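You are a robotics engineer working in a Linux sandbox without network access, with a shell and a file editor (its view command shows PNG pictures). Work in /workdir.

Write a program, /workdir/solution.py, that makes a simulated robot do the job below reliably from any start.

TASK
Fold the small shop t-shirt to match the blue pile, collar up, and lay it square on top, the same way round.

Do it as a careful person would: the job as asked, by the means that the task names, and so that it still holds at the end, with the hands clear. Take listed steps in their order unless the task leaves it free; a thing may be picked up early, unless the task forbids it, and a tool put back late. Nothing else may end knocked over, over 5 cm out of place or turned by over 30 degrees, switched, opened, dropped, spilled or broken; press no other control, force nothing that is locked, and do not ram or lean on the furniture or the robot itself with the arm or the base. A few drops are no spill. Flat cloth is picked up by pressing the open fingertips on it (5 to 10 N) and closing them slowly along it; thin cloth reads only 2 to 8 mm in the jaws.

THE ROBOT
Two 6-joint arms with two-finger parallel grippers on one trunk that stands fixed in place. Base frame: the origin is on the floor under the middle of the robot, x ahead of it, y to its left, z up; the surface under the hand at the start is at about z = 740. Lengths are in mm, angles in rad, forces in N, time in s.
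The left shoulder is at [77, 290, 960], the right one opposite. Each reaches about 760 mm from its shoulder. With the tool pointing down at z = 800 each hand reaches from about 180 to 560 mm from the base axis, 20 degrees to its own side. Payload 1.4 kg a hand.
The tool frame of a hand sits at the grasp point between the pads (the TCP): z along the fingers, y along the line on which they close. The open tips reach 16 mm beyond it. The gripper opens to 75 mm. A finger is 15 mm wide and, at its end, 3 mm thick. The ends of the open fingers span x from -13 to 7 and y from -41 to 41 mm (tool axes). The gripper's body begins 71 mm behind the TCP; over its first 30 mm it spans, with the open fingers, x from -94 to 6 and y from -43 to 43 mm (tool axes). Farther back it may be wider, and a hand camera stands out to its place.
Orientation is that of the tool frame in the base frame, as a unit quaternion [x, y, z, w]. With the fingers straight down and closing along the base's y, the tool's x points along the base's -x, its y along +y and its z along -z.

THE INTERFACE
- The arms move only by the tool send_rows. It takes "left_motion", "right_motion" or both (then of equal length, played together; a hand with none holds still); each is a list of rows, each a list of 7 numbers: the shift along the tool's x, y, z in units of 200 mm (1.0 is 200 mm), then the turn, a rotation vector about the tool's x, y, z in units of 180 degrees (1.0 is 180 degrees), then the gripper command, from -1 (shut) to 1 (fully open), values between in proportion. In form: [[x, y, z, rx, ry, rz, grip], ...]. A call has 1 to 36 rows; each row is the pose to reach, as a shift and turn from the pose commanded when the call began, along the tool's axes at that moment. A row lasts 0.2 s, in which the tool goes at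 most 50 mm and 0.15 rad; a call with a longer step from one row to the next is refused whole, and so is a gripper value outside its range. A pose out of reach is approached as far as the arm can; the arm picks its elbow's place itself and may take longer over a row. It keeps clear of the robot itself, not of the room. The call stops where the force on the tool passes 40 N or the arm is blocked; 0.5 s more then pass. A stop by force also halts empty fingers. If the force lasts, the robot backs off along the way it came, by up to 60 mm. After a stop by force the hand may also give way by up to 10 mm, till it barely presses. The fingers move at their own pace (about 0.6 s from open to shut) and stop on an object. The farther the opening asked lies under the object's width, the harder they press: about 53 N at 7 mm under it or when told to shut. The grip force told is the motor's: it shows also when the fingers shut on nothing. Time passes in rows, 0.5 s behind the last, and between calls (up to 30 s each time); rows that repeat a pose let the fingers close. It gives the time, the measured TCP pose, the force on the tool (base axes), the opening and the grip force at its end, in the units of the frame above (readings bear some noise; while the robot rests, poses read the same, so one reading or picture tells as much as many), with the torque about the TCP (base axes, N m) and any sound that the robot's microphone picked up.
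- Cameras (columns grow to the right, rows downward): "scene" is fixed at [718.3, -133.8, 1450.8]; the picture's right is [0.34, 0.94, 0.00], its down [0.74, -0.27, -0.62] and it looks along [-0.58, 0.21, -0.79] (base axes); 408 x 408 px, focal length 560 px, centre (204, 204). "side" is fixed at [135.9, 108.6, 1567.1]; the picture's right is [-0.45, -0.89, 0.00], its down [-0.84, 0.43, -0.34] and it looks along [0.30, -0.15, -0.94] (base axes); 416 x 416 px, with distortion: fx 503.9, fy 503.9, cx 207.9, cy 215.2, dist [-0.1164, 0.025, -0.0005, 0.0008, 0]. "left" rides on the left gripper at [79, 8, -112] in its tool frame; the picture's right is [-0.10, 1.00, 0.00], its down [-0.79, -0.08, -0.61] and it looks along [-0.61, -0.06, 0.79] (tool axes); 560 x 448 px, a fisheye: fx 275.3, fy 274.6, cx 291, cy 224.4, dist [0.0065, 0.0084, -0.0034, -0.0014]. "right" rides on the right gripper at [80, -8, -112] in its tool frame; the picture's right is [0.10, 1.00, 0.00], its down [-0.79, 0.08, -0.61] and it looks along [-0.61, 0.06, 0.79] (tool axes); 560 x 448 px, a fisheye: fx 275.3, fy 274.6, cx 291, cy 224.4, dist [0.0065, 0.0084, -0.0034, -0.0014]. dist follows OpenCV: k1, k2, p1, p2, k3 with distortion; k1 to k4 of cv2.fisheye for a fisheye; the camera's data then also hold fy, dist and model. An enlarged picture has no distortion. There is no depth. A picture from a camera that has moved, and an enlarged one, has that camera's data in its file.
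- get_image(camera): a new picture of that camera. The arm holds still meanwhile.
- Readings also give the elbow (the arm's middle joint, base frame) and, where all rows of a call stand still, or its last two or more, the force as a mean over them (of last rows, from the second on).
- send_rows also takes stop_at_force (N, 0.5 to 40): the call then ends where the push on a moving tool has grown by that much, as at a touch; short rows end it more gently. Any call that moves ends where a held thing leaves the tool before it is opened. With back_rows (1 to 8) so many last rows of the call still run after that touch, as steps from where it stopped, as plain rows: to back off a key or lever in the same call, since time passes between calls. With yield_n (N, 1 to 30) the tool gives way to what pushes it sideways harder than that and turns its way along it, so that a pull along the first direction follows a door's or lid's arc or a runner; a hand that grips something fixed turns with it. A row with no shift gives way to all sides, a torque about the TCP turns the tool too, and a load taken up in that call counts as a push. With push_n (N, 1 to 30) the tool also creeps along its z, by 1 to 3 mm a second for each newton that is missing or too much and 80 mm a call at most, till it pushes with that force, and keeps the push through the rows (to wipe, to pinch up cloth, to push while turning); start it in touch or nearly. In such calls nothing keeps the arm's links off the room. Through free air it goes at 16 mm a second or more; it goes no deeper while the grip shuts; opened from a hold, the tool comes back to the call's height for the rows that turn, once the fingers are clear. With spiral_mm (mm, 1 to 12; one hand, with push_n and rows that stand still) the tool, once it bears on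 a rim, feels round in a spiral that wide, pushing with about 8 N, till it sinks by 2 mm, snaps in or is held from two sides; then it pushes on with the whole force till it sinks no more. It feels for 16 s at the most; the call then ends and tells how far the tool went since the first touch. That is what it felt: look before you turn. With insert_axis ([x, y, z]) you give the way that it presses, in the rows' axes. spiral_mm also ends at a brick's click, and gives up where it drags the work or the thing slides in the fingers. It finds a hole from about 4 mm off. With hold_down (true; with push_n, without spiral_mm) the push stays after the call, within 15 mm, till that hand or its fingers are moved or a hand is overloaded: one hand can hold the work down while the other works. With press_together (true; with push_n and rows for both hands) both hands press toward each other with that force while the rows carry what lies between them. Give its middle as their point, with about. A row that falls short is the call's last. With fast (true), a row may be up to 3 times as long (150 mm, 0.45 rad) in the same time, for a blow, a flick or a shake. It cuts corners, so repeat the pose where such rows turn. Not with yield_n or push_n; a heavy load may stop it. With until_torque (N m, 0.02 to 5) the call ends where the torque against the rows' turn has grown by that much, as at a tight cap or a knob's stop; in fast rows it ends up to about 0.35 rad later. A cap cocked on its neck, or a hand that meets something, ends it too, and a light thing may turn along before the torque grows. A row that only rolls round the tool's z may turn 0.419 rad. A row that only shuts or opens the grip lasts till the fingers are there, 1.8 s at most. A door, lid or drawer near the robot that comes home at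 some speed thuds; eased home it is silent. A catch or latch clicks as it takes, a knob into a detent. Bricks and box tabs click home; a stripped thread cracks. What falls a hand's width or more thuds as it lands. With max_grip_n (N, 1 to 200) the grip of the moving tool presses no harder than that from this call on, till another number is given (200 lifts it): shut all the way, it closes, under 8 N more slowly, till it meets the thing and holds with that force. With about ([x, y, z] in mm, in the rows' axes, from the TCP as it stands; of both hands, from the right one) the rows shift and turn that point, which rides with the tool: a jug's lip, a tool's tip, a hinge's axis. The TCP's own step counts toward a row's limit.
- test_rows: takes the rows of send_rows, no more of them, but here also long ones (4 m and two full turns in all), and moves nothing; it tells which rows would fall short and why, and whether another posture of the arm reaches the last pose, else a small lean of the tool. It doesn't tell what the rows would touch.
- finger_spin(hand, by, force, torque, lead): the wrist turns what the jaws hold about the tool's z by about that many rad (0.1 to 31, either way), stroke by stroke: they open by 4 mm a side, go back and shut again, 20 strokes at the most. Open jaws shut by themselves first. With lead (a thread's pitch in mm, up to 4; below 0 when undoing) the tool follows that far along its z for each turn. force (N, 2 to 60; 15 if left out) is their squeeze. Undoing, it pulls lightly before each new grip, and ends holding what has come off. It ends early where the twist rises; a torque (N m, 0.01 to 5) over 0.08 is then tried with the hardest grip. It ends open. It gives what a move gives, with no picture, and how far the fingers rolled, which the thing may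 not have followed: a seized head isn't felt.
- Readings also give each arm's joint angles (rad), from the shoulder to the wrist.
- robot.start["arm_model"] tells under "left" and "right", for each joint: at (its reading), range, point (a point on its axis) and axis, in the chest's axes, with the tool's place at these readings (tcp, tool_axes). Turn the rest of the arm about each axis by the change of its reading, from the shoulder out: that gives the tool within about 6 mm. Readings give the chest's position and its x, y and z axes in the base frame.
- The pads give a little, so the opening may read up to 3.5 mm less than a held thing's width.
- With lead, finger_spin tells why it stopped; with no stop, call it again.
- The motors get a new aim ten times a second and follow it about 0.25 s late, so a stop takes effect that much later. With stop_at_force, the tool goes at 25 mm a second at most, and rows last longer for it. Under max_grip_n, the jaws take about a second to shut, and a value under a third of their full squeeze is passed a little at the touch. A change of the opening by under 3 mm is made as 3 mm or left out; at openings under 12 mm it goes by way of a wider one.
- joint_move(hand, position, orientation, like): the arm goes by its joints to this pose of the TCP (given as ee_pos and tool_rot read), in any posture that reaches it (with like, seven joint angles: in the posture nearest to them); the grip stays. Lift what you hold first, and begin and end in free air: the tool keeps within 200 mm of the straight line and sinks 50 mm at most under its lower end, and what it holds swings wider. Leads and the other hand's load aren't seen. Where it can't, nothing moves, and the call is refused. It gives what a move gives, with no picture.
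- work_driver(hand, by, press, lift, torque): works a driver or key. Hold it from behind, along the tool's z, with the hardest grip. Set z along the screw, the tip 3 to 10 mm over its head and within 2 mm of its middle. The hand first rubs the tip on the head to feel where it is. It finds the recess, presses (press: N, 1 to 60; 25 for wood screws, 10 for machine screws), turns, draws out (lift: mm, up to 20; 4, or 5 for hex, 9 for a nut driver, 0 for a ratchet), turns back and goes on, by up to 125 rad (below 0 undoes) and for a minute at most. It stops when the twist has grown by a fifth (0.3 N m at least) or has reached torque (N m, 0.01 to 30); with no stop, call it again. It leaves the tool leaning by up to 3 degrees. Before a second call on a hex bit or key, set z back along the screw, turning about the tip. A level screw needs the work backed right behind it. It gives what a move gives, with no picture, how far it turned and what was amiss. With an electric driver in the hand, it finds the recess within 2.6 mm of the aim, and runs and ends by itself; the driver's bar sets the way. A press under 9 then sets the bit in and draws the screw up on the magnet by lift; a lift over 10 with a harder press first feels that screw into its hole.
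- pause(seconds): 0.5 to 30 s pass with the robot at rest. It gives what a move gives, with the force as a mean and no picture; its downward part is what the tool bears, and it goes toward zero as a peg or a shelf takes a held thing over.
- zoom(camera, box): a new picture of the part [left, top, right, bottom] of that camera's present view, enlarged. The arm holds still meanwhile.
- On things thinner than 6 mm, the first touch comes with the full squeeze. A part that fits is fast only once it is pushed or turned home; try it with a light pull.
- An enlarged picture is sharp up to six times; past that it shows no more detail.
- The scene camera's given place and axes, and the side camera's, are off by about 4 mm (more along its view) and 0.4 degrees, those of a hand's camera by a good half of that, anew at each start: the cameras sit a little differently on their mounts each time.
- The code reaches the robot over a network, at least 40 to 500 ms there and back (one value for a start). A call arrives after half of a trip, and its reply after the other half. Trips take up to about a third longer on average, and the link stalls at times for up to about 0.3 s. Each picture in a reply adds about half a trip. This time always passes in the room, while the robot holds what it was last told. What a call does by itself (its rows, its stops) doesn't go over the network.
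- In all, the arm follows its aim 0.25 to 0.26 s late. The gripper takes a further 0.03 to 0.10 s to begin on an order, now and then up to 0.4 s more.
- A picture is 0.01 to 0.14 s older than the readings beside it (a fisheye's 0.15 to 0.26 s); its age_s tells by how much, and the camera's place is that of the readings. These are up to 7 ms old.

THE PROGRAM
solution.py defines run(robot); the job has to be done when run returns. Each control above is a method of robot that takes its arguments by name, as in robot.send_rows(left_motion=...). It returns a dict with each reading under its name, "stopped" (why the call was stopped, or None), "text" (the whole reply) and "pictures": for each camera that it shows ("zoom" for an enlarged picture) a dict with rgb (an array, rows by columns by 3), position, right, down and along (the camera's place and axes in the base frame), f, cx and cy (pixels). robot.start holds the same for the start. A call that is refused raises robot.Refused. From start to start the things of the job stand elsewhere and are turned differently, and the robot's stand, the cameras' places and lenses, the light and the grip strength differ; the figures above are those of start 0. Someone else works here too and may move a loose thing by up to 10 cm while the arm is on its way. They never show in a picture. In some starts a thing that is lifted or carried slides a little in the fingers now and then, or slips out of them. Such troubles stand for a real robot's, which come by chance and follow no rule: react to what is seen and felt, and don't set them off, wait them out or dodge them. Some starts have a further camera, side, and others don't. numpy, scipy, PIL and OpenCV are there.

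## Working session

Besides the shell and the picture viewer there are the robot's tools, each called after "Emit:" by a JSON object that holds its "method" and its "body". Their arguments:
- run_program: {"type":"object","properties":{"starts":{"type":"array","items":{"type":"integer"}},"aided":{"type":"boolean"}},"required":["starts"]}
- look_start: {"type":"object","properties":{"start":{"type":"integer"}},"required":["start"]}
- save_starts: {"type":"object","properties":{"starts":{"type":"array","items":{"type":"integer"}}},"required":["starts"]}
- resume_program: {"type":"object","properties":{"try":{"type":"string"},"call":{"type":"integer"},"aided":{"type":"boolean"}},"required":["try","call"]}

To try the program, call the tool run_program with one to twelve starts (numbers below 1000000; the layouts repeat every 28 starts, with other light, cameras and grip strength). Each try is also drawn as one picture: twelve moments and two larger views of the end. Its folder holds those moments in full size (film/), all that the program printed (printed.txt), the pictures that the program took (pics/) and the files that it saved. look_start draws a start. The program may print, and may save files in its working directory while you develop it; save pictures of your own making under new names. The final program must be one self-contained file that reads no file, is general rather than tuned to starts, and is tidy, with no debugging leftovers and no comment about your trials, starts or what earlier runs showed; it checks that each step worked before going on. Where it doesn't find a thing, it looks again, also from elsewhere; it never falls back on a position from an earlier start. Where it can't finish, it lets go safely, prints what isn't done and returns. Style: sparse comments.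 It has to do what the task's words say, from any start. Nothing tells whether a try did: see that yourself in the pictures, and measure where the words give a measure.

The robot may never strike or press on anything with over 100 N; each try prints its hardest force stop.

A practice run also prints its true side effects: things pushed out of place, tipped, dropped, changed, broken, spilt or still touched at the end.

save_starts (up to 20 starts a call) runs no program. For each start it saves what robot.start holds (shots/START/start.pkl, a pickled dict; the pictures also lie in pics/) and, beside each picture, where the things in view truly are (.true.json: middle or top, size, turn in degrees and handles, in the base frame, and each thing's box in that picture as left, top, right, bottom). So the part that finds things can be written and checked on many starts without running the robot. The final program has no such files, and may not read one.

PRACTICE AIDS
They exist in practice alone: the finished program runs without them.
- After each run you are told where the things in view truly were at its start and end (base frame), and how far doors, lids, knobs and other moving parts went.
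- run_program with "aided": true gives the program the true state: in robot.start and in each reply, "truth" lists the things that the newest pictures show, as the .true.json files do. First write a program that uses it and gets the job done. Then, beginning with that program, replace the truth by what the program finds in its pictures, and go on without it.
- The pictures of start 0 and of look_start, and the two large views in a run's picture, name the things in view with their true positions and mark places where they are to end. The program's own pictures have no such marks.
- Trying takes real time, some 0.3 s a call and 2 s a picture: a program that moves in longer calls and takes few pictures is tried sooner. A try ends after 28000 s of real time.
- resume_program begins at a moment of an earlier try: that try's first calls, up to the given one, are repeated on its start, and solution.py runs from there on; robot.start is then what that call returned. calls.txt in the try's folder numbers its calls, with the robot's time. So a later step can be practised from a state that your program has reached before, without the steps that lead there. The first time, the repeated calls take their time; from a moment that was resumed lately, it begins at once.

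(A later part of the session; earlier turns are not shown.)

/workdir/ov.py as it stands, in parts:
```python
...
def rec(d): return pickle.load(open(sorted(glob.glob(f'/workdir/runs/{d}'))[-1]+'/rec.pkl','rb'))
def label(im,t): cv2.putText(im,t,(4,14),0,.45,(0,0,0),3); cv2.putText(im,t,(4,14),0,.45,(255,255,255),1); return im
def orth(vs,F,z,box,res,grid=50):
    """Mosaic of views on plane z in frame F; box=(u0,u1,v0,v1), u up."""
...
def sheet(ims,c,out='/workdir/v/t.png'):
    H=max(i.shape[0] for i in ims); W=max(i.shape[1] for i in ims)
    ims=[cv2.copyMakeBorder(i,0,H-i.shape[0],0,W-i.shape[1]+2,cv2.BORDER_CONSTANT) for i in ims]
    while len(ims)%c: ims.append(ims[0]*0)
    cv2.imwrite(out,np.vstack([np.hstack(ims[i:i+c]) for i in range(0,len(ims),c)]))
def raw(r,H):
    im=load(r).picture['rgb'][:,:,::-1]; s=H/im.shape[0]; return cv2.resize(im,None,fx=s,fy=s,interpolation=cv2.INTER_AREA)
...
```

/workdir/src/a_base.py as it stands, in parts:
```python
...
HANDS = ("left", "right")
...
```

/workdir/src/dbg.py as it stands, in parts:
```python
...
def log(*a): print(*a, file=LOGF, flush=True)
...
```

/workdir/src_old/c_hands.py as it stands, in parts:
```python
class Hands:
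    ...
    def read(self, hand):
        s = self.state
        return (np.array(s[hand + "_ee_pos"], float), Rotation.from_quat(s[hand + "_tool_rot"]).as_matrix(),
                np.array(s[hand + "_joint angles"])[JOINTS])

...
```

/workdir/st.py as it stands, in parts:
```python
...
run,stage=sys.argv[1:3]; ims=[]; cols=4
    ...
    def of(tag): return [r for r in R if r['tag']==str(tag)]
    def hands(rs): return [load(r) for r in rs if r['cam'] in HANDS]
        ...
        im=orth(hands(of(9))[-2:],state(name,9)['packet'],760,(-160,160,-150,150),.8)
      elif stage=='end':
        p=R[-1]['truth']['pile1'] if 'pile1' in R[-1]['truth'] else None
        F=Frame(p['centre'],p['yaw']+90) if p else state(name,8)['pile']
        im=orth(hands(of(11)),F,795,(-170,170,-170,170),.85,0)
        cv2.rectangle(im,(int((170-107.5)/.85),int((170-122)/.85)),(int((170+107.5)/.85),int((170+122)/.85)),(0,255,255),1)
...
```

Emit:
{"method": "run_program", "body": {"starts": [504,505,506,507,509,511,512,518,519,522,523,526], "aided": true}}

```text
start 504: the program ran to its end; ended at 409 s after 255 calls; force stops 0; side effects: none; picture: runs/043_start504/film.png
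truly, at the start (base frame, mm): small shop t-shirt middle [484.0, 31.0, 742.0], its own corners (two of the hem, then the upper outer ends) [[255.0, -188.0, 742.0], [200.0, 172.0, 743.0], [568.0, 322.0, 743.0], [651.0, -221.0, 743.0]], the middle of its top edge [705.0, 65.0, 742.0], 100% lying open; folded blue t-shirt middle [320.0, -361.0, 771.0], turned -67.0 degrees; folded blue t-shirt middle [327.0, -352.0, 750.0], turned -69.0 degrees
truly, at the end (base frame, mm): small shop t-shirt middle [286.0, -362.0, 791.0], its own corners (two of the hem, then the upper outer ends) [[356.0, -259.0, 792.0], [388.0, -330.0, 800.0], [336.0, -405.0, 793.0], [303.0, -307.0, 787.0]], the middle of its top edge [386.0, -312.0, 796.0], 28% lying open; folded blue t-shirt middle [320.0, -366.0, 771.0], turned -65.0 degrees; folded blue t-shirt middle [327.0, -352.0, 750.0], turned -69.0 degrees; red pack middle [413.0, 820.0, 751.0], turned 0.0 degrees

start 505: the program ran to its end; ended at 382 s after 262 calls; force stops 0; side effects: none; picture: runs/043_start505/film.png
truly, at the start (base frame, mm): small shop t-shirt middle [505.0, -23.0, 742.0], its own corners (two of the hem, then the upper outer ends) [[236.0, -192.0, 742.0], [255.0, 172.0, 743.0], [646.0, 244.0, 743.0], [618.0, -304.0, 743.0]], the middle of its top edge [729.0, -35.0, 742.0], 100% lying open; folded blue t-shirt middle [424.0, -450.0, 771.0], turned -70.0 degrees; folded blue t-shirt middle [433.0, -438.0, 750.0], turned -73.0 degrees
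truly, at the end (base frame, mm): small shop t-shirt middle [405.0, -452.0, 794.0], its own corners (two of the hem, then the upper outer ends) [[496.0, -367.0, 792.0], [491.0, -434.0, 788.0], [425.0, -424.0, 790.0], [383.0, -367.0, 791.0]], the middle of its top edge [507.0, -414.0, 790.0], 27% lying open; folded blue t-shirt middle [425.0, -453.0, 771.0], turned -70.0 degrees; folded blue t-shirt middle [433.0, -438.0, 750.0], turned -73.0 degrees; red pack middle [463.0, 770.0, 751.0], turned 0.0 degrees

start 506: the program ran to its end; ended at 526 s after 272 calls; force stops 0; side effects: none; picture: runs/043_start506/film.png
truly, at the start (base frame, mm): small shop t-shirt middle [491.0, 86.0, 742.0], its own corners (two of the hem, then the upper outer ends) [[321.0, -181.0, 742.0], [182.0, 156.0, 743.0], [504.0, 389.0, 743.0], [714.0, -119.0, 743.0]], the middle of its top edge [698.0, 172.0, 742.0], 100% lying open; folded blue t-shirt middle [336.0, -332.0, 771.0], turned -64.0 degrees; folded blue t-shirt middle [343.0, -324.0, 750.0], turned -67.0 degrees
truly, at the end (base frame, mm): small shop t-shirt middle [312.0, -334.0, 793.0], its own corners (two of the hem, then the upper outer ends) [[369.0, -219.0, 792.0], [361.0, -285.0, 789.0], [364.0, -339.0, 806.0], [342.0, -327.0, 810.0]], the middle of its top edge [402.0, -284.0, 791.0], 27% lying open; folded blue t-shirt middle [338.0, -341.0, 771.0], turned -61.0 degrees; folded blue t-shirt middle [343.0, -325.0, 750.0], turned -66.0 degrees

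start 507: the program ran to its end; ended at 466 s after 277 calls; force stops 0; side effects: none; picture: runs/043_start507/film.png
truly, at the start (base frame, mm): small shop t-shirt middle [555.0, 155.0, 742.0], its own corners (two of the hem, then the upper outer ends) [[289.0, -19.0, 742.0], [301.0, 346.0, 743.0], [691.0, 425.0, 743.0], [673.0, -124.0, 743.0]], the middle of its top edge [779.0, 148.0, 742.0], 100% lying open; folded blue t-shirt middle [462.0, -398.0, 771.0], turned -114.0 degrees; folded blue t-shirt middle [472.0, -394.0, 750.0], turned -117.0 degrees
truly, at the end (base frame, mm): small shop t-shirt middle [460.0, -389.0, 791.0], its own corners (two of the hem, then the upper outer ends) [[580.0, -385.0, 792.0], [545.0, -470.0, 792.0], [468.0, -437.0, 789.0], [504.0, -418.0, 787.0]], the middle of its top edge [560.0, -442.0, 789.0], 30% lying open; folded blue t-shirt middle [461.0, -401.0, 771.0], turned -115.0 degrees; folded blue t-shirt middle [472.0, -394.0, 750.0], turned -117.0 degrees

start 509: the program ran to its end; ended at 419 s after 253 calls; force stops 0; side effects: none; picture: runs/043_start509/film.png
truly, at the start (base frame, mm): small shop t-shirt middle [461.0, 80.0, 742.0], its own corners (two of the hem, then the upper outer ends) [[216.0, -122.0, 742.0], [188.0, 241.0, 743.0], [566.0, 363.0, 743.0], [609.0, -184.0, 743.0]], the middle of its top edge [684.0, 98.0, 742.0], 100% lying open; folded blue t-shirt middle [371.0, -360.0, 771.0], turned -81.0 degrees; folded blue t-shirt middle [382.0, -348.0, 750.0], turned -84.0 degrees
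truly, at the end (base frame, mm): small shop t-shirt middle [353.0, -345.0, 790.0], its own corners (two of the hem, then the upper outer ends) [[441.0, -291.0, 792.0], [461.0, -386.0, 790.0], [377.0, -333.0, 786.0], [414.0, -312.0, 787.0]], the middle of its top edge [461.0, -284.0, 785.0], 31% lying open; folded blue t-shirt middle [370.0, -360.0, 771.0], turned -81.0 degrees; folded blue t-shirt middle [382.0, -348.0, 750.0], turned -84.0 degrees

start 511: the program ran to its end; ended at 531 s after 291 calls; force stops 0; side effects: none; picture: runs/043_start511/film.png
truly, at the start (base frame, mm): small shop t-shirt middle [520.0, 143.0, 742.0], its own corners (two of the hem, then the upper outer ends) [[287.0, -73.0, 742.0], [238.0, 289.0, 743.0], [608.0, 432.0, 743.0], [683.0, -111.0, 743.0]], the middle of its top edge [742.0, 174.0, 742.0], 100% lying open
truly, at the end (base frame, mm): small shop t-shirt middle [552.0, -398.0, 794.0], its own corners (two of the hem, then the upper outer ends) [[656.0, -341.0, 792.0], [646.0, -438.0, 783.0], [592.0, -454.0, 804.0], [547.0, -280.0, 786.0]], the middle of its top edge [664.0, -404.0, 783.0], 28% lying open; folded blue t-shirt middle [553.0, -400.0, 771.0], turned -82.0 degrees; folded blue t-shirt middle [565.0, -389.0, 750.0], turned -85.0 degrees

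start 512: the program ran to its end; ended at 435 s after 260 calls; force stops 0; side effects: none; picture: runs/043_start512/film.png
truly, at the start (base frame, mm): small shop t-shirt middle [479.0, -76.0, 742.0], its own corners (two of the hem, then the upper outer ends) [[306.0, -341.0, 742.0], [171.0, -3.0, 743.0], [495.0, 226.0, 743.0], [699.0, -283.0, 743.0]], the middle of its top edge [687.0, 8.0, 742.0], 100% lying open; folded blue t-shirt middle [442.0, -534.0, 771.0], turned -88.0 degrees; folded blue t-shirt middle [451.0, -528.0, 750.0], turned -90.0 degrees
truly, at the end (base frame, mm): small shop t-shirt middle [432.0, -528.0, 793.0], its own corners (two of the hem, then the upper outer ends) [[532.0, -472.0, 796.0], [527.0, -548.0, 783.0], [449.0, -529.0, 786.0], [483.0, -534.0, 802.0]], the middle of its top edge [536.0, -547.0, 798.0], 28% lying open; folded blue t-shirt middle [443.0, -538.0, 771.0], turned -87.0 degrees; folded blue t-shirt middle [451.0, -528.0, 750.0], turned -90.0 degrees; red pack middle [413.0, 720.0, 751.0], turned 0.0 degrees; laptop charger middle [298.0, 815.0, 753.0], turned -90.0 degrees; blue mouse middle [383.0, 815.0, 754.0], turned -90.0 degrees

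start 518: the program ran to its end; ended at 427 s after 267 calls; force stops 0; side effects: none; picture: runs/043_start518/film.png
truly, at the start (base frame, mm): small shop t-shirt middle [496.0, 23.0, 742.0], its own corners (two of the hem, then the upper outer ends) [[224.0, -140.0, 742.0], [250.0, 224.0, 743.0], [643.0, 288.0, 743.0], [602.0, -260.0, 743.0]], the middle of its top edge [719.0, 7.0, 742.0], 100% lying open; folded blue t-shirt middle [423.0, -468.0, 771.0], turned -61.0 degrees; folded blue t-shirt middle [430.0, -459.0, 750.0], turned -64.0 degrees
truly, at the end (base frame, mm): small shop t-shirt middle [410.0, -474.0, 794.0], its own corners (two of the hem, then the upper outer ends) [[482.0, -364.0, 798.0], [459.0, -430.0, 786.0], [428.0, -442.0, 799.0], [456.0, -491.0, 808.0]], the middle of its top edge [507.0, -430.0, 783.0], 28% lying open; folded blue t-shirt middle [423.0, -468.0, 771.0], turned -61.0 degrees; folded blue t-shirt middle [430.0, -459.0, 750.0], turned -64.0 degrees; red pack middle [463.0, 770.0, 751.0], turned 0.0 degrees

start 519: the program ran to its end; ended at 463 s after 275 calls; force stops 0; side effects: none; picture: runs/043_start519/film.png
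truly, at the start (base frame, mm): small shop t-shirt middle [480.0, 123.0, 742.0], its own corners (two of the hem, then the upper outer ends) [[205.0, -36.0, 742.0], [237.0, 328.0, 743.0], [630.0, 386.0, 743.0], [582.0, -161.0, 743.0]], the middle of its top edge [703.0, 104.0, 742.0], 100% lying open; folded blue t-shirt middle [416.0, -401.0, 771.0], turned -114.0 degrees; folded blue t-shirt middle [426.0, -396.0, 750.0], turned -116.0 degrees
truly, at the end (base frame, mm): small shop t-shirt middle [402.0, -403.0, 794.0], its own corners (two of the hem, then the upper outer ends) [[512.0, -409.0, 795.0], [483.0, -473.0, 791.0], [413.0, -475.0, 796.0], [418.0, -456.0, 811.0]], the middle of its top edge [508.0, -441.0, 783.0], 27% lying open; folded blue t-shirt middle [416.0, -401.0, 771.0], turned -114.0 degrees; folded blue t-shirt middle [426.0, -396.0, 750.0], turned -116.0 degrees

start 522: the program ran to its end; ended at 446 s after 273 calls; force stops 0; side effects: none; picture: runs/043_start522/film.png
truly, at the start (base frame, mm): small shop t-shirt middle [459.0, 113.0, 742.0], its own corners (two of the hem, then the upper outer ends) [[189.0, -53.0, 742.0], [211.0, 311.0, 743.0], [602.0, 380.0, 743.0], [569.0, -168.0, 743.0]], the middle of its top edge [683.0, 100.0, 742.0], 100% lying open; folded blue t-shirt middle [316.0, -448.0, 771.0], turned -77.0 degrees; folded blue t-shirt middle [326.0, -435.0, 750.0], turned -80.0 degrees
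truly, at the end (base frame, mm): small shop t-shirt middle [295.0, -445.0, 793.0], its own corners (two of the hem, then the upper outer ends) [[382.0, -367.0, 791.0], [384.0, -429.0, 783.0], [336.0, -475.0, 798.0], [337.0, -475.0, 812.0]], the middle of its top edge [404.0, -407.0, 794.0], 26% lying open; folded blue t-shirt middle [317.0, -455.0, 771.0], turned -75.0 degrees; folded blue t-shirt middle [326.0, -436.0, 750.0], turned -80.0 degrees

start 523: the program ran to its end; ended at 491 s after 283 calls; force stops 0; side effects: none; picture: runs/043_start523/film.png
truly, at the start (base frame, mm): small shop t-shirt middle [547.0, 82.0, 742.0], its own corners (two of the hem, then the upper outer ends) [[301.0, -119.0, 742.0], [275.0, 245.0, 743.0], [653.0, 365.0, 743.0], [694.0, -183.0, 743.0]], the middle of its top edge [770.0, 98.0, 742.0], 100% lying open
truly, at the end (base frame, mm): small shop t-shirt middle [531.0, -436.0, 794.0], its own corners (two of the hem, then the upper outer ends) [[673.0, -421.0, 794.0], [618.0, -523.0, 792.0], [549.0, -464.0, 786.0], [552.0, -421.0, 786.0]], the middle of its top edge [615.0, -492.0, 800.0], 29% lying open; folded blue t-shirt middle [534.0, -435.0, 771.0], turned -108.0 degrees; folded blue t-shirt middle [544.0, -434.0, 750.0], turned -110.0 degrees

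start 526: the program ran to its end; ended at 431 s after 259 calls; force stops 0; side effects: none; picture: runs/043_start526/film.png
truly, at the start (base frame, mm): small shop t-shirt middle [483.0, -17.0, 742.0], its own corners (two of the hem, then the upper outer ends) [[321.0, -290.0, 742.0], [172.0, 43.0, 743.0], [487.0, 285.0, 743.0], [711.0, -216.0, 743.0]], the middle of its top edge [688.0, 74.0, 742.0], 100% lying open; folded blue t-shirt middle [314.0, -455.0, 771.0], turned -109.0 degrees; folded blue t-shirt middle [324.0, -453.0, 750.0], turned -112.0 degrees
truly, at the end (base frame, mm): small shop t-shirt middle [309.0, -449.0, 794.0], its own corners (two of the hem, then the upper outer ends) [[447.0, -433.0, 795.0], [388.0, -511.0, 783.0], [315.0, -487.0, 787.0], [305.0, -440.0, 786.0]], the middle of its top edge [389.0, -506.0, 803.0], 27% lying open; folded blue t-shirt middle [314.0, -455.0, 771.0], turned -110.0 degrees; folded blue t-shirt middle [324.0, -453.0, 750.0], turned -112.0 degrees; red pack middle [413.0, 770.0, 751.0], turned 0.0 degrees
```

```bash
cd /workdir && cat > sum.sh <<'E'
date; for d in runs/$1_*; do echo "${d##*t} $(head -1 $d/log.txt) $(grep -h '  grip' $d/log.txt | cut -c3-19)"; grep -h FINAL $d/log.txt | sed 's/.*off/    off/; s/true[^ ]* [^ ]*//; s/hem.*z/z/'; grep -h -E 'MISSED|FAILED|>>' $d/log.txt | grep -v 'left the tool' | cut -c1-120; done
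E
sh sum.sh 043; python3 - <<'E'
s=open('/workdir/st.py').read()
s=s.replace("elif stage=='end':","elif stage[:3]=='end':").replace("im=orth(hands(of(11)),F","im=orth(hands(of(stage[3:] or 11)),F")
open('/workdir/st.py','w').write(s)
E
python3 st.py 043 packet && cp v/t.png v/p.png; python3 st.py 043 end && cp v/t.png v/e.png;  python3 st.py 043 end13 && cp v/t.png v/e2.png
```

```text
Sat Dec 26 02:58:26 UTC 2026
504 pat 25 grip [-58. -73.] 
    off [-26.  14.] turn 10 u -149..86 v -106..131  size 218x201 neck [109. -16.] z 792 top 819
    off [-27.  14.] turn 9 u -150..87 v -105..130  size 219x201 neck [109. -15.] z 791 top 816
    off [-26.  15.] turn 8 u -148..87 v -103..125  size 218x199 neck [108.  -9.] z 791 top 814
505 spread 25 grip [-36. -67.] 
    off [-20.   7.] turn 6 u -130..92 v -104..121  size 206x203 neck [110.  -8.] z 795 top 826
    off [-18.   7.] turn 6 u -127..95 v -103..120  size 206x203 neck [109.  -9.] z 795 top 822
    off [-19.   7.] turn 6 u -129..95 v -103..120  size 206x203 neck [109.  -9.] z 794 top 821
506 pat 38 grip [-50. -63.] 
    off [-17.  17.] turn 13 u -137..92 v -108..133  size 212x195 neck [ 98. -29.] z 795 top 830
    off [-17.  17.] turn 13 u -139..92 v -108..132  size 214x195 neck [ 96. -27.] z 793 top 827
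    off [-17.  18.] turn 11 u -139..92 v -107..129  size 212x196 neck [ 99. -19.] z 793 top 824
  MISSED the fingers have no hold of the cloth
507 spread 38 grip [ 20. -69.] 
    off [-7.  9.] turn 2 u -112..97 v -106..131  size 199x225 neck [114.  -7.] z 792 top 814
    off [-8.  9.] turn 2 u -108..95 v -106..130  size 199x225 neck [114.  -8.] z 791 top 812
    off [-8.  9.] turn 2 u -109..95 v -106..131  size 201x226 neck [115.  -8.] z 791 top 809
509 pat 25 grip [-27. -73.] 
    off [-21.  22.] turn 15 u -136..99 v -104..161  size 209x216 neck [126.   4.] z 791 top 822
    off [-20.  25.] turn 14 u -130..99 v -104..162  size 205x221 neck [124.   5.] z 791 top 821
    off [-17.  27.] turn 13 u -126..100 v -101..164  size 206x220 neck [123.   6.] z 790 top 823
511 spread 25 grip [-11. -61.] 
    off [-0.  5.] turn -3 u -112..117 v -111..114  size 208x217 neck [111. -18.] z 795 top 823
    off [0. 5.] turn -3 u -114..117 v -111..117  size 208x218 neck [110. -19.] z 795 top 822
    off [0. 5.] turn -3 u -114..117 v -111..117  size 208x218 neck [110. -19.] z 794 top 821
512 pat 38 grip [ -8. -70.] 
    off [-9.  8.] turn -2 u -113..102 v -113..121  size 202x225 neck [103. -20.] z 794 top 817
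    off [-10.   8.] turn -2 u -115..102 v -112..121  size 204x224 neck [102. -20.] z 793 top 819
    off [-10.   9.] turn -1 u -114..100 v -110..123  size 203x225 neck [103. -20.] z 793 top 818
518 spread 38 grip [-38. -48.] 
    off [-15.  -3.] turn 4 u -123..96 v -115..125  size 200x219 neck [104. -12.] z 796 top 830
    off [-14.  -2.] turn 4 u -122..96 v -116..126  size 199x220 neck [105. -13.] z 796 top 829
    off [-14.  -2.] turn 4 u -123..96 v -115..126  size 201x221 neck [106. -13.] z 794 top 824
519 pat 25 grip [  1. -63.] 
    off [-8. -3.] turn 1 u -123..107 v -100..97  size 221x191 neck [108.   1.] z 795 top 821
    off [-11.  -5.] turn 0 u -124..99 v -105..97  size 220x195 neck [111.   5.] z 794 top 819
    off [-9. -4.] turn 0 u -119..100 v -104..97  size 218x196 neck [109.   4.] z 794 top 819
522 spread 25 grip [-36. -66.] 
    off [-19.  24.] turn 15 u -133..86 v -107..127  size 210x181 neck [107. -31.] z 795 top 826
    off [-17.  25.] turn 14 u -130..87 v -105..124  size 210x179 neck [110. -28.] z 794 top 824
    off [-17.  25.] turn 13 u -130..88 v -104..124  size 211x179 neck [110. -27.] z 793 top 822
523 pat 38 grip [ 20. -83.] 
    off [9. 1.] turn -8 u -97..132 v -132..116  size 191x223 neck [ 89. -19.] z 795 top 833
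    off [ 8. -0.] turn -7 u -97..132 v -133..116  size 192x225 neck [ 90. -18.] z 794 top 831
    off [7. 1.] turn -6 u -98..132 v -127..117  size 194x225 neck [ 90. -21.] z 794 top 835
526 spread 38 grip [-13. -65.] 
    off [0. 9.] turn 3 u -107..116 v -102..117  size 210x208 neck [ 85. -38.] z 795 top 831
    off [ 1. 10.] turn 4 u -107..115 v -104..119  size 210x208 neck [ 86. -37.] z 794 top 829
    off [0. 9.] turn 4 u -108..115 v -104..119  size 211x209 neck [ 85. -38.] z 794 top 829
```

View /workdir/v/p.png

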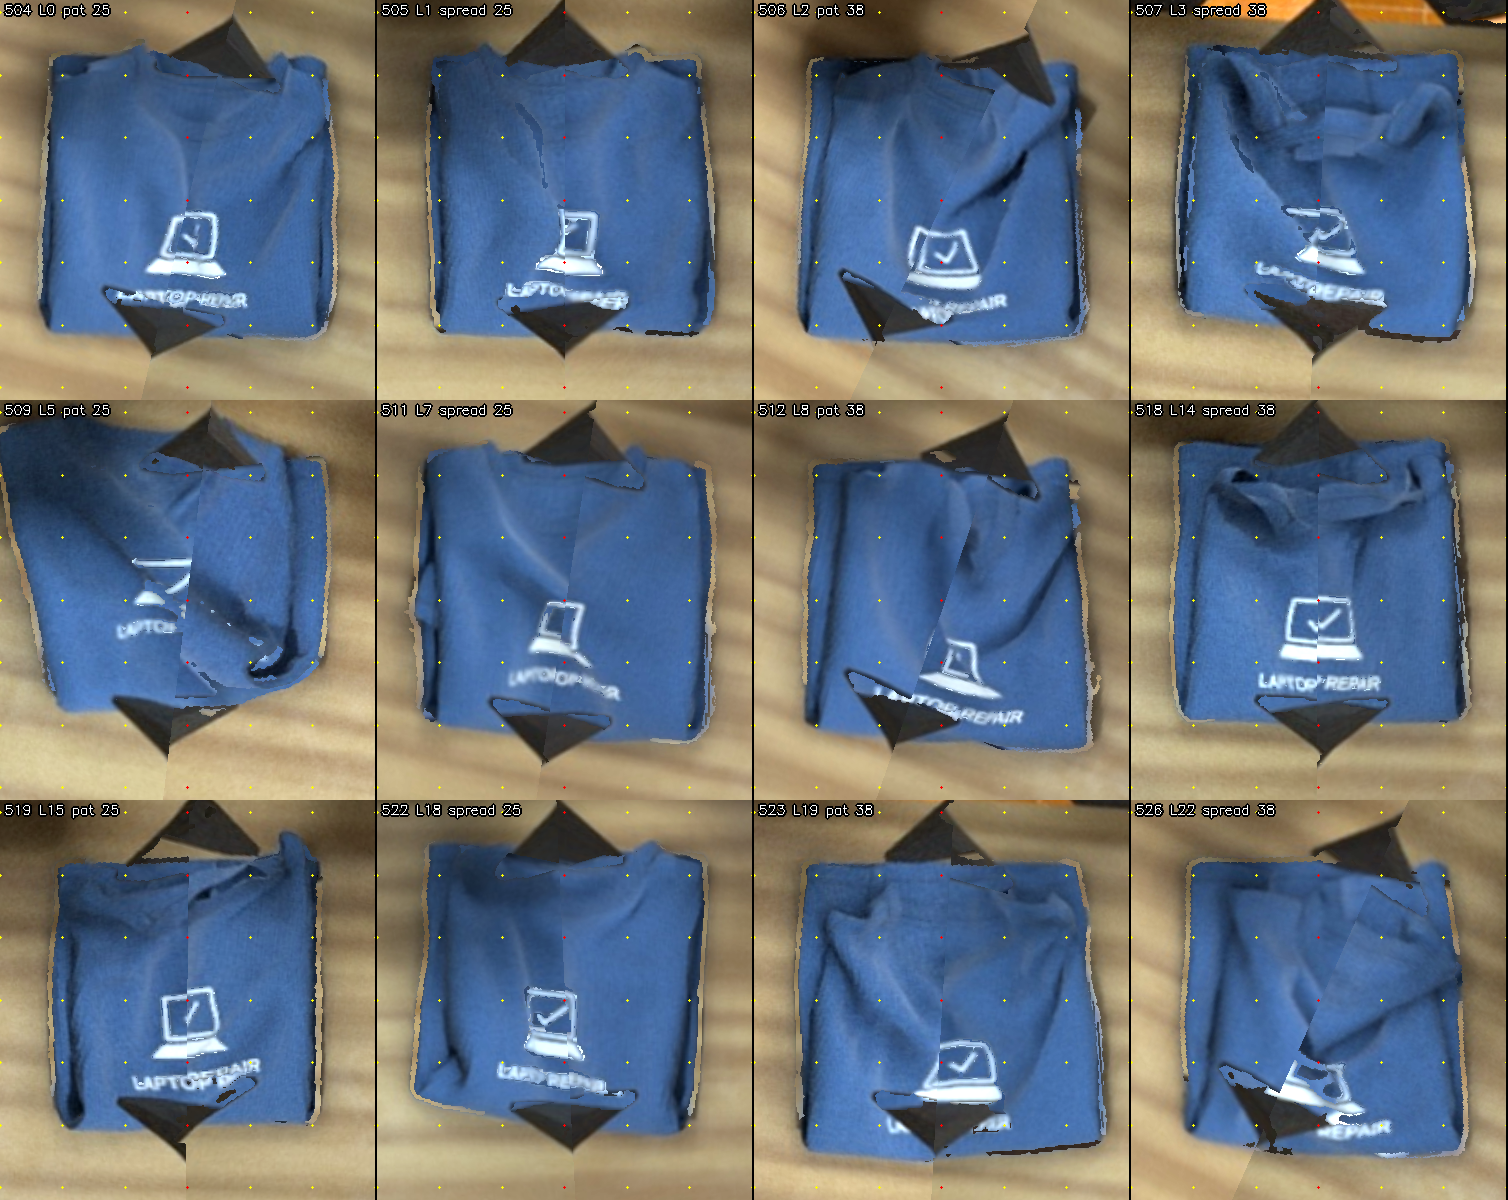

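View /workdir/v/e.png

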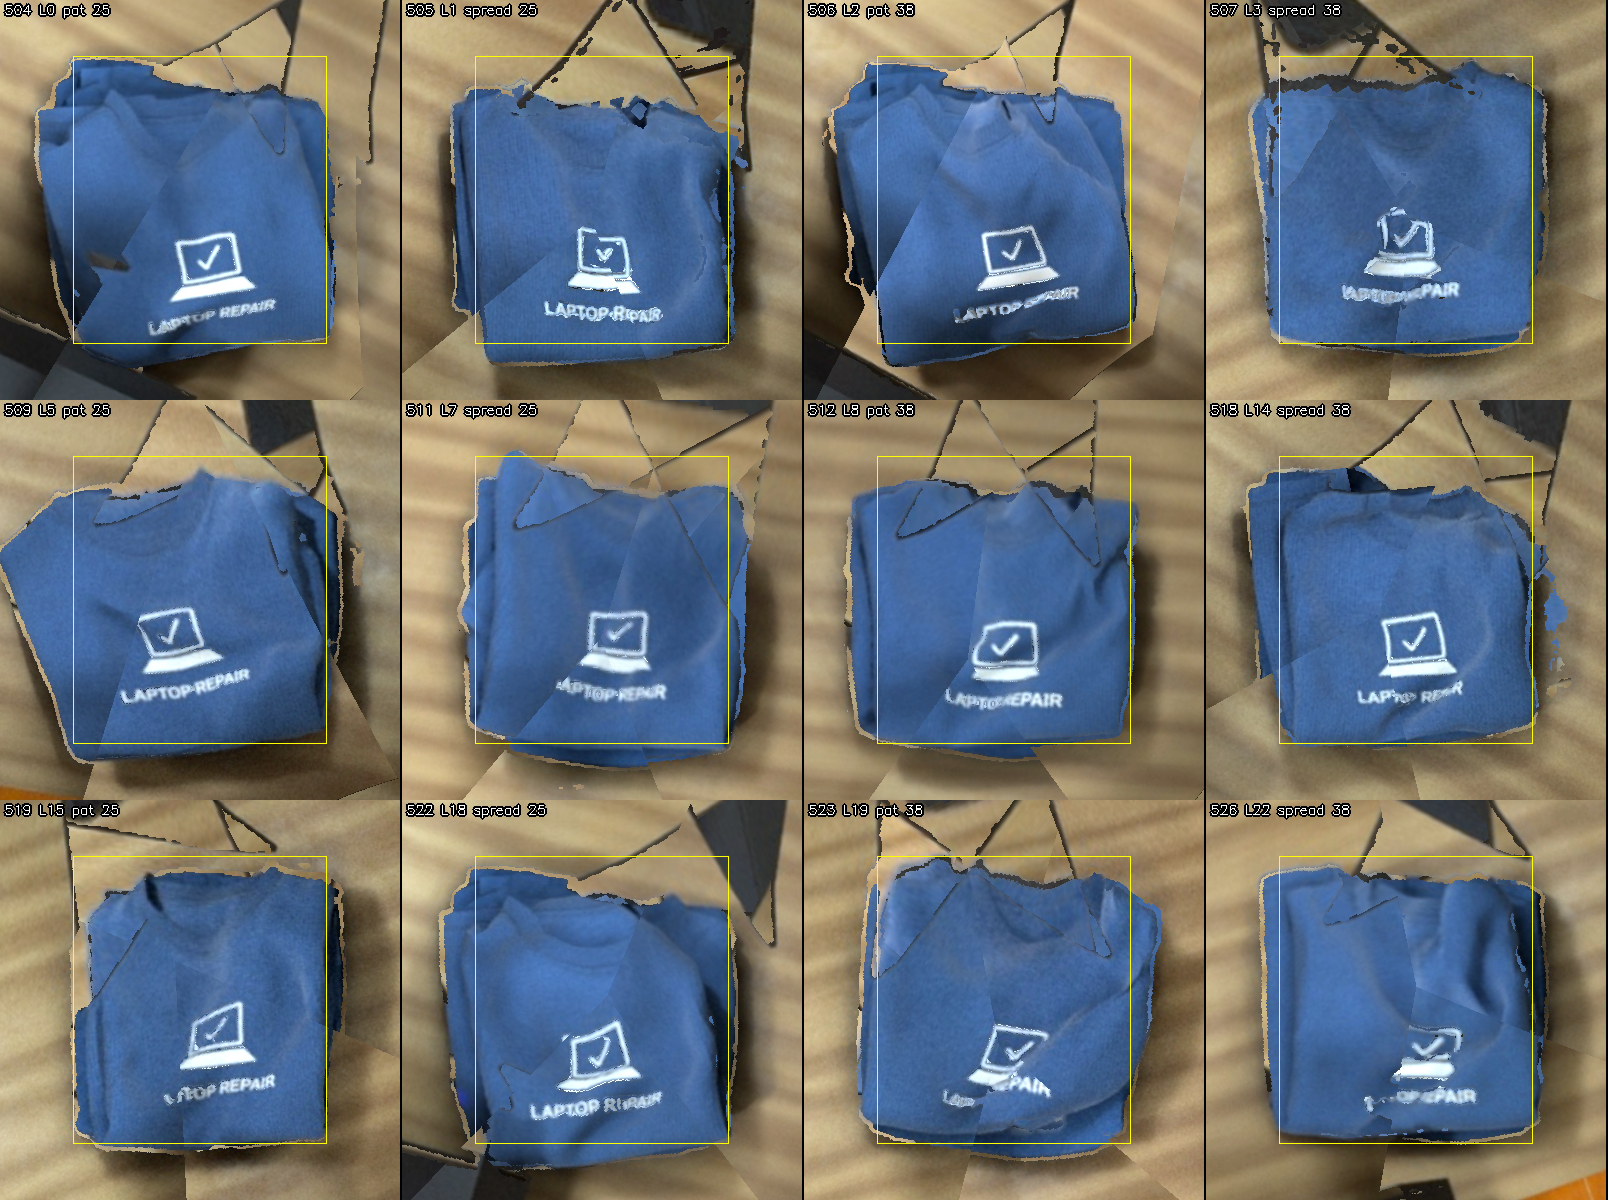

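```bash
cd /workdir && sed -n '/== 7/,/== 8/p' runs/043_start509/log.txt | cut -c1-170; grep -B4 -A3 'no hold' runs/043_start507/log.txt runs/043_start506/log.txt -h | cut -c1-170; python3 - <<'E'
from ov import *
ims=[]
for s in (509,522):
    R=rec(f'043_start{s}'); rs=[r for r in R if r['tag']=='7']+[r for r in R if r['tag']=='9'][:2]
    for r in rs:
        if r['cam'] in HANDS: ims.append(label(raw(r,330),f"{s} {r['cam']}"))
sheet(ims,4)
E
```

```text
== 7 fold the shirt in half
  agree 0.95
  refit pic30 (446, 0) [458.  88.] -> [ 0. -2.] 0.1 [91. 98.]
  press  #99 t=152/629 l tip=[459. 153. 749.] err=[  6.  -1. -11.] cmd=[  3.  -2. -15.] rerr=[-1. -1.  1.] F=[-6.  3. 10.] w=64.4
  press  #99 t=152/629 r tip=[486.  16. 749.] err=[  2.   2. -11.] cmd=[ -9.  -1. -24.] rerr=[ 0. -0. -0.] F=[ 1. -1.  5.] w=63.0
  close  #100 t=165/761 l tip=[461. 146. 748.] err=[  7.  -9. -12.] cmd=[  2.   5. -14.] rerr=[-3. -1.  0.] F=[-3.  2.  7.] w=4.5
  close  #100 t=165/761 r tip=[481.  20. 748.] err=[ -3.   5. -12.] cmd=[ -4.  -5. -24.] rerr=[ 2.  1. -0.] F=[-2. -1.  6.] w=3.6
  carry #101 t=170/803 l tip=[583. 173. 943.] err=[-6. -3.  0.] cmd=[ 6.  3. -0.] rerr=[-0. -0.  0.] F=[-6.  0. -2.] w=3.4
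  carry #101 t=170/803 r tip=[608.  37. 954.] err=[-1.  3. 11.] cmd=[  1.  -3. -11.] rerr=[ 1. -1. -0.] F=[-6. -2. -1.] w=3.1
  agree 0.95
  refit pic34 (0, 0) [274.  61.] -> [ 17. -12.] -0.2 [107. 114.]
  carry #106 t=173/839 l tip=[441. 143. 883.] err=[ 2.  1. -7.] cmd=[-2. -1.  7.] rerr=[0. 1. 1.] F=[ 5. -2.  0.] w=3.4
  carry #106 t=173/839 r tip=[456.  -2. 878.] err=[ -2.  -2. -12.] cmd=[ 2.  2. 12.] rerr=[-1.  1. -1.] F=[ 5.  2. -0.] w=3.1
  agree 0.93
  refit pic38 (0, 0) [293.  51.] -> [ 1. -2.] -0.0 [107. 108.]
  carry #111 t=177/880 l tip=[348. 126. 767.] err=[ 9. -1.  9.] cmd=[-9.  1. -9.] rerr=[-1. -2. -0.] F=[1. 1. 3.] w=3.4
  carry #111 t=177/880 r tip=[357. -14. 757.] err=[ 0.  1. -1.] cmd=[-0. -1.  1.] rerr=[0. 1. 1.] F=[3. 2. 1.] w=3.4
-- 7 call 112 t=184/955 pics 38 shirt (22,-3)@11.9 packet (409,64)@187.5 pile (372,-356)@12.0
== 8 find the pile's collar
  agree 0.94
  refit pic30 (446, 0) [429.  63.] -> [0. 3.] 0.4 [ 98. 103.]
  press  #97 t=168/581 l tip=[428. 122. 746.] err=[ 11.  -8. -14.] cmd=[ -3.  -1. -14.] rerr=[-1. -2.  0.] F=[-3.  4.  8.] w=66.8
  press  #97 t=168/581 r tip=[485.  22. 750.] err=[ 12.   8. -10.] cmd=[ -9.   1. -24.] rerr=[ 2. -2. -0.] F=[-7. -5.  6.] w=68.6
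  MISSED the fingers have no hold of the cloth
  close the fingers have no hold of the cloth #98 t=181/705 l tip=[427. 116. 745.] err=[ 10. -14. -15.] cmd=[ -2.   5. -13.] rerr=[-3. -1. -0.] F=[-3.  0.  6.] w=3.8
  close the fingers have no hold of the cloth #98 t=181/705 r tip=[480.  24. 748.] err=[  7.  10. -12.] cmd=[ -4.  -1. -22.] rerr=[ 2. -1. -0.] F=[-5. -3.  6.] w=0.0
  CLEAR 
  agree 0.96
  refit pic34 (420, 0) [406.  52.] -> [19.  0.] 1.2 [101. 105.]
```

View /workdir/v/t.png

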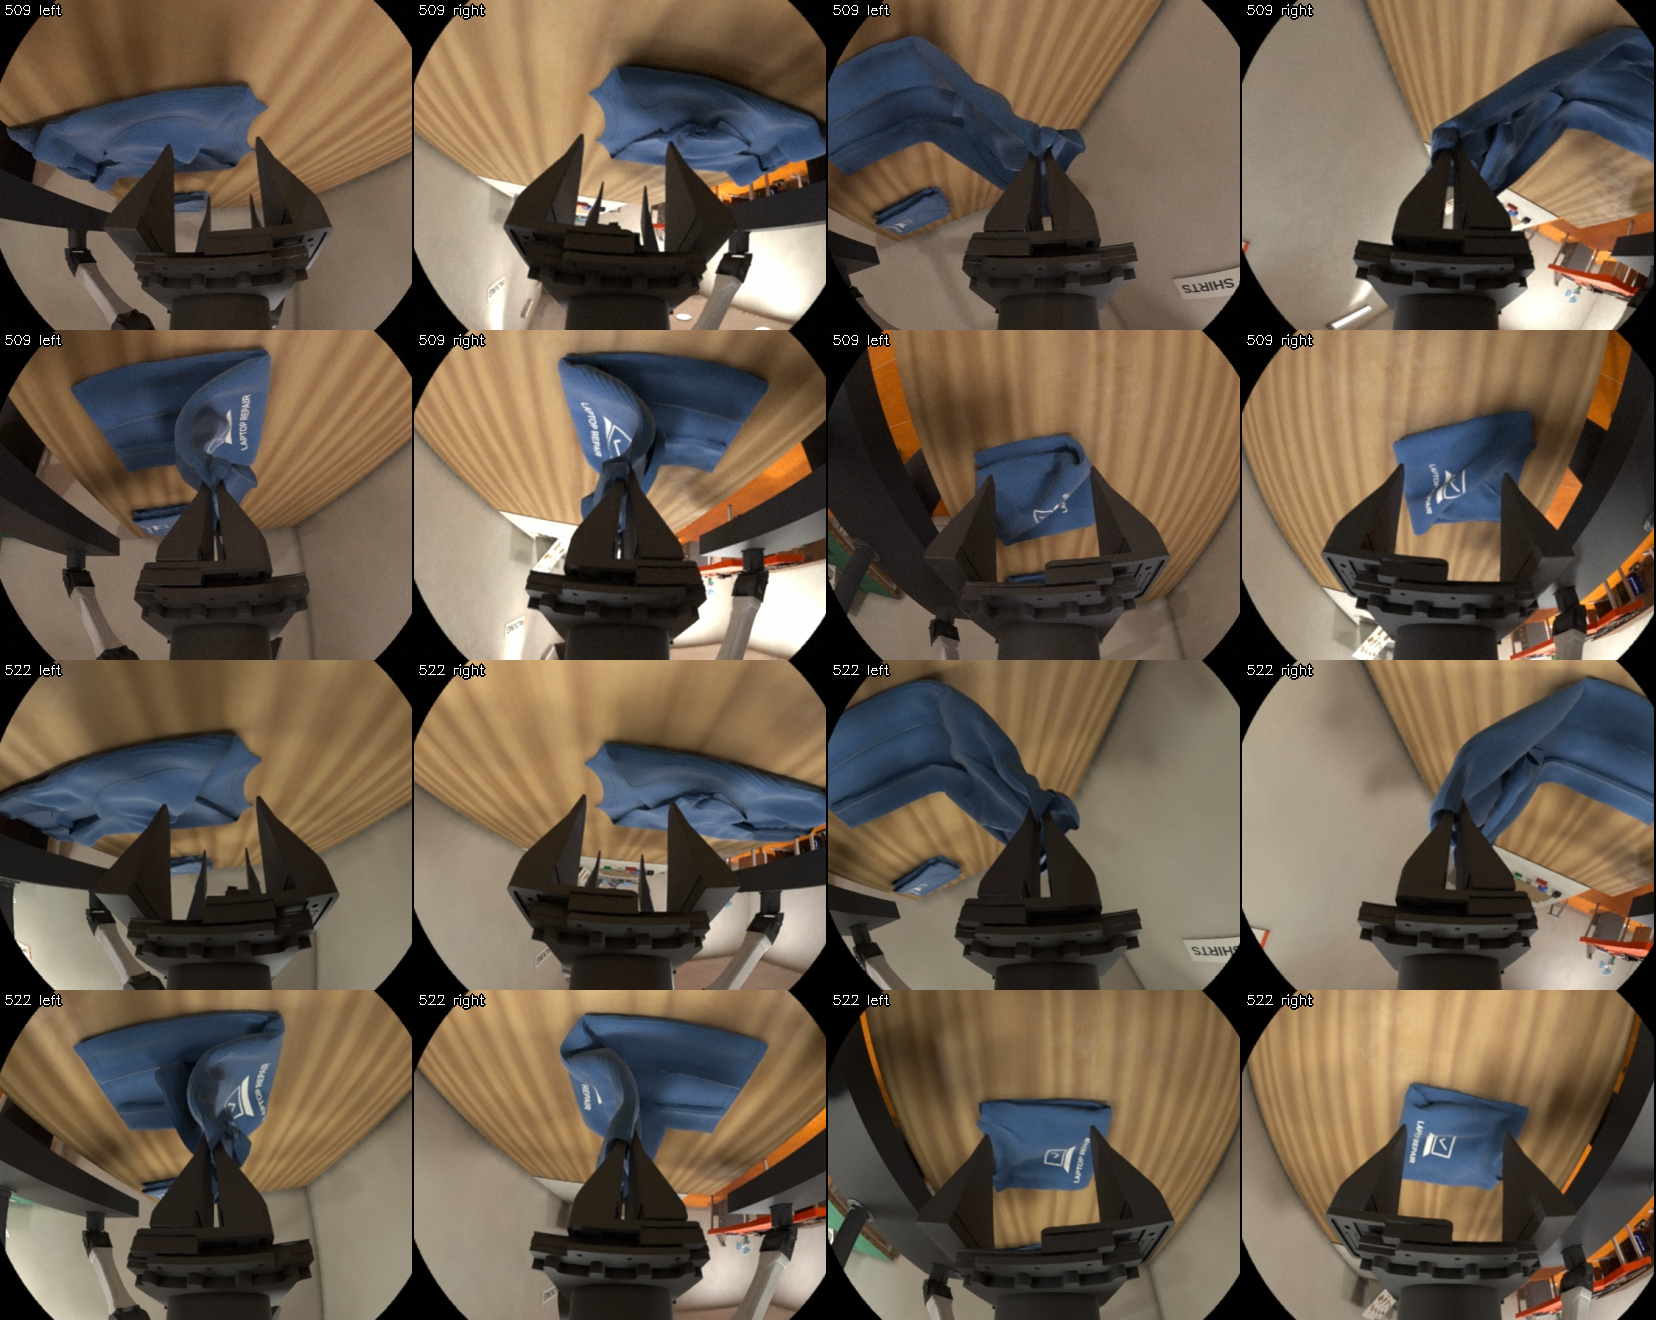

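```bash
cd /workdir && python3 st.py 043 turned; for d in runs/043_*; do echo ${d##*t} $(sed -n '/== 9/,/== 10/p' $d/log.txt | grep ' true' | sed 's/.*@//; s/neck \[/n/; s/\] hem.*top/ t/; s/size//' | tr -s ' ' | tr '\n' '|'); done
```

```text
504 -167.7 225x209 n103. -19. t 778|-110.9 225x207 n105. -21. t 774|-58.8 229x202 n112. -16. t 774|-8.9 227x208 n106. -15. t 774|
505 -178.5 227x200 n108. 6. t 786|126.4 220x199 n105. 2. t 782|66.9 220x195 n112. -0. t 783|10.9 225x200 n112. -4. t 779|
506 -154.7 221x210 n 83. -35. t 784|-103.4 220x207 n 82. -33. t 785|-55.9 222x201 n 98. -19. t 787|-10.9 222x206 n 96. -16. t 790|
507 -176.6 222x206 n20. -5. t 809|-117.2 218x211 n 97. -14. t 777|-58.8 221x200 n106. -4. t 774|0.3 222x209 n106. -6. t 772|
509 -165.8 204x221 n120. 5. t 811|-116.5 188x250 n125. 19. t 783|-57.4 193x235 n131. 22. t 782|6.6 196x244 n127. 23. t 780|
511 -171.5 215x212 n110. 4. t 782|128.5 215x215 n110. -1. t 777|71.2 217x206 n114. -3. t 776|16.1 220x215 n115. -6. t 770|
512 -158.8 226x202 n 74. -16. t 788|-103.0 224x203 n 78. -22. t 785|-49.9 226x194 n 82. -17. t 786|1.2 224x204 n 90. -19. t 782|
518 -177.6 227x210 n 40. -23. t 790|-127.9 219x209 n 94. -15. t 789|-64.5 227x204 n 97. -10. t 781|-2.5 226x207 n95. -6. t 781|
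519 -177.9 222x187 n 67. -22. t 797|-122.1 225x182 n109. 5. t 777|-59.7 224x181 n121. 10. t 776|-5.7 226x185 n113. 11. t 780|
522 174.7 215x210 n 93. -11. t 785|-127.6 214x211 n92. -8. t 786|-67.6 216x209 n111. -7. t 781|-15.8 220x211 n112. -1. t 779|
523 -173.6 233x215 n 83. -16. t 788|129.2 223x220 n 82. -18. t 787|71.1 225x214 n 91. -24. t 785|12.9 232x219 n 87. -24. t 786|
526 112.4 204x229 n47. 51. t 793|-107.6 229x205 n 60. -46. t 787|-58.3 231x197 n 68. -39. t 782|-17.3 229x202 n 79. -34. t 784|
```

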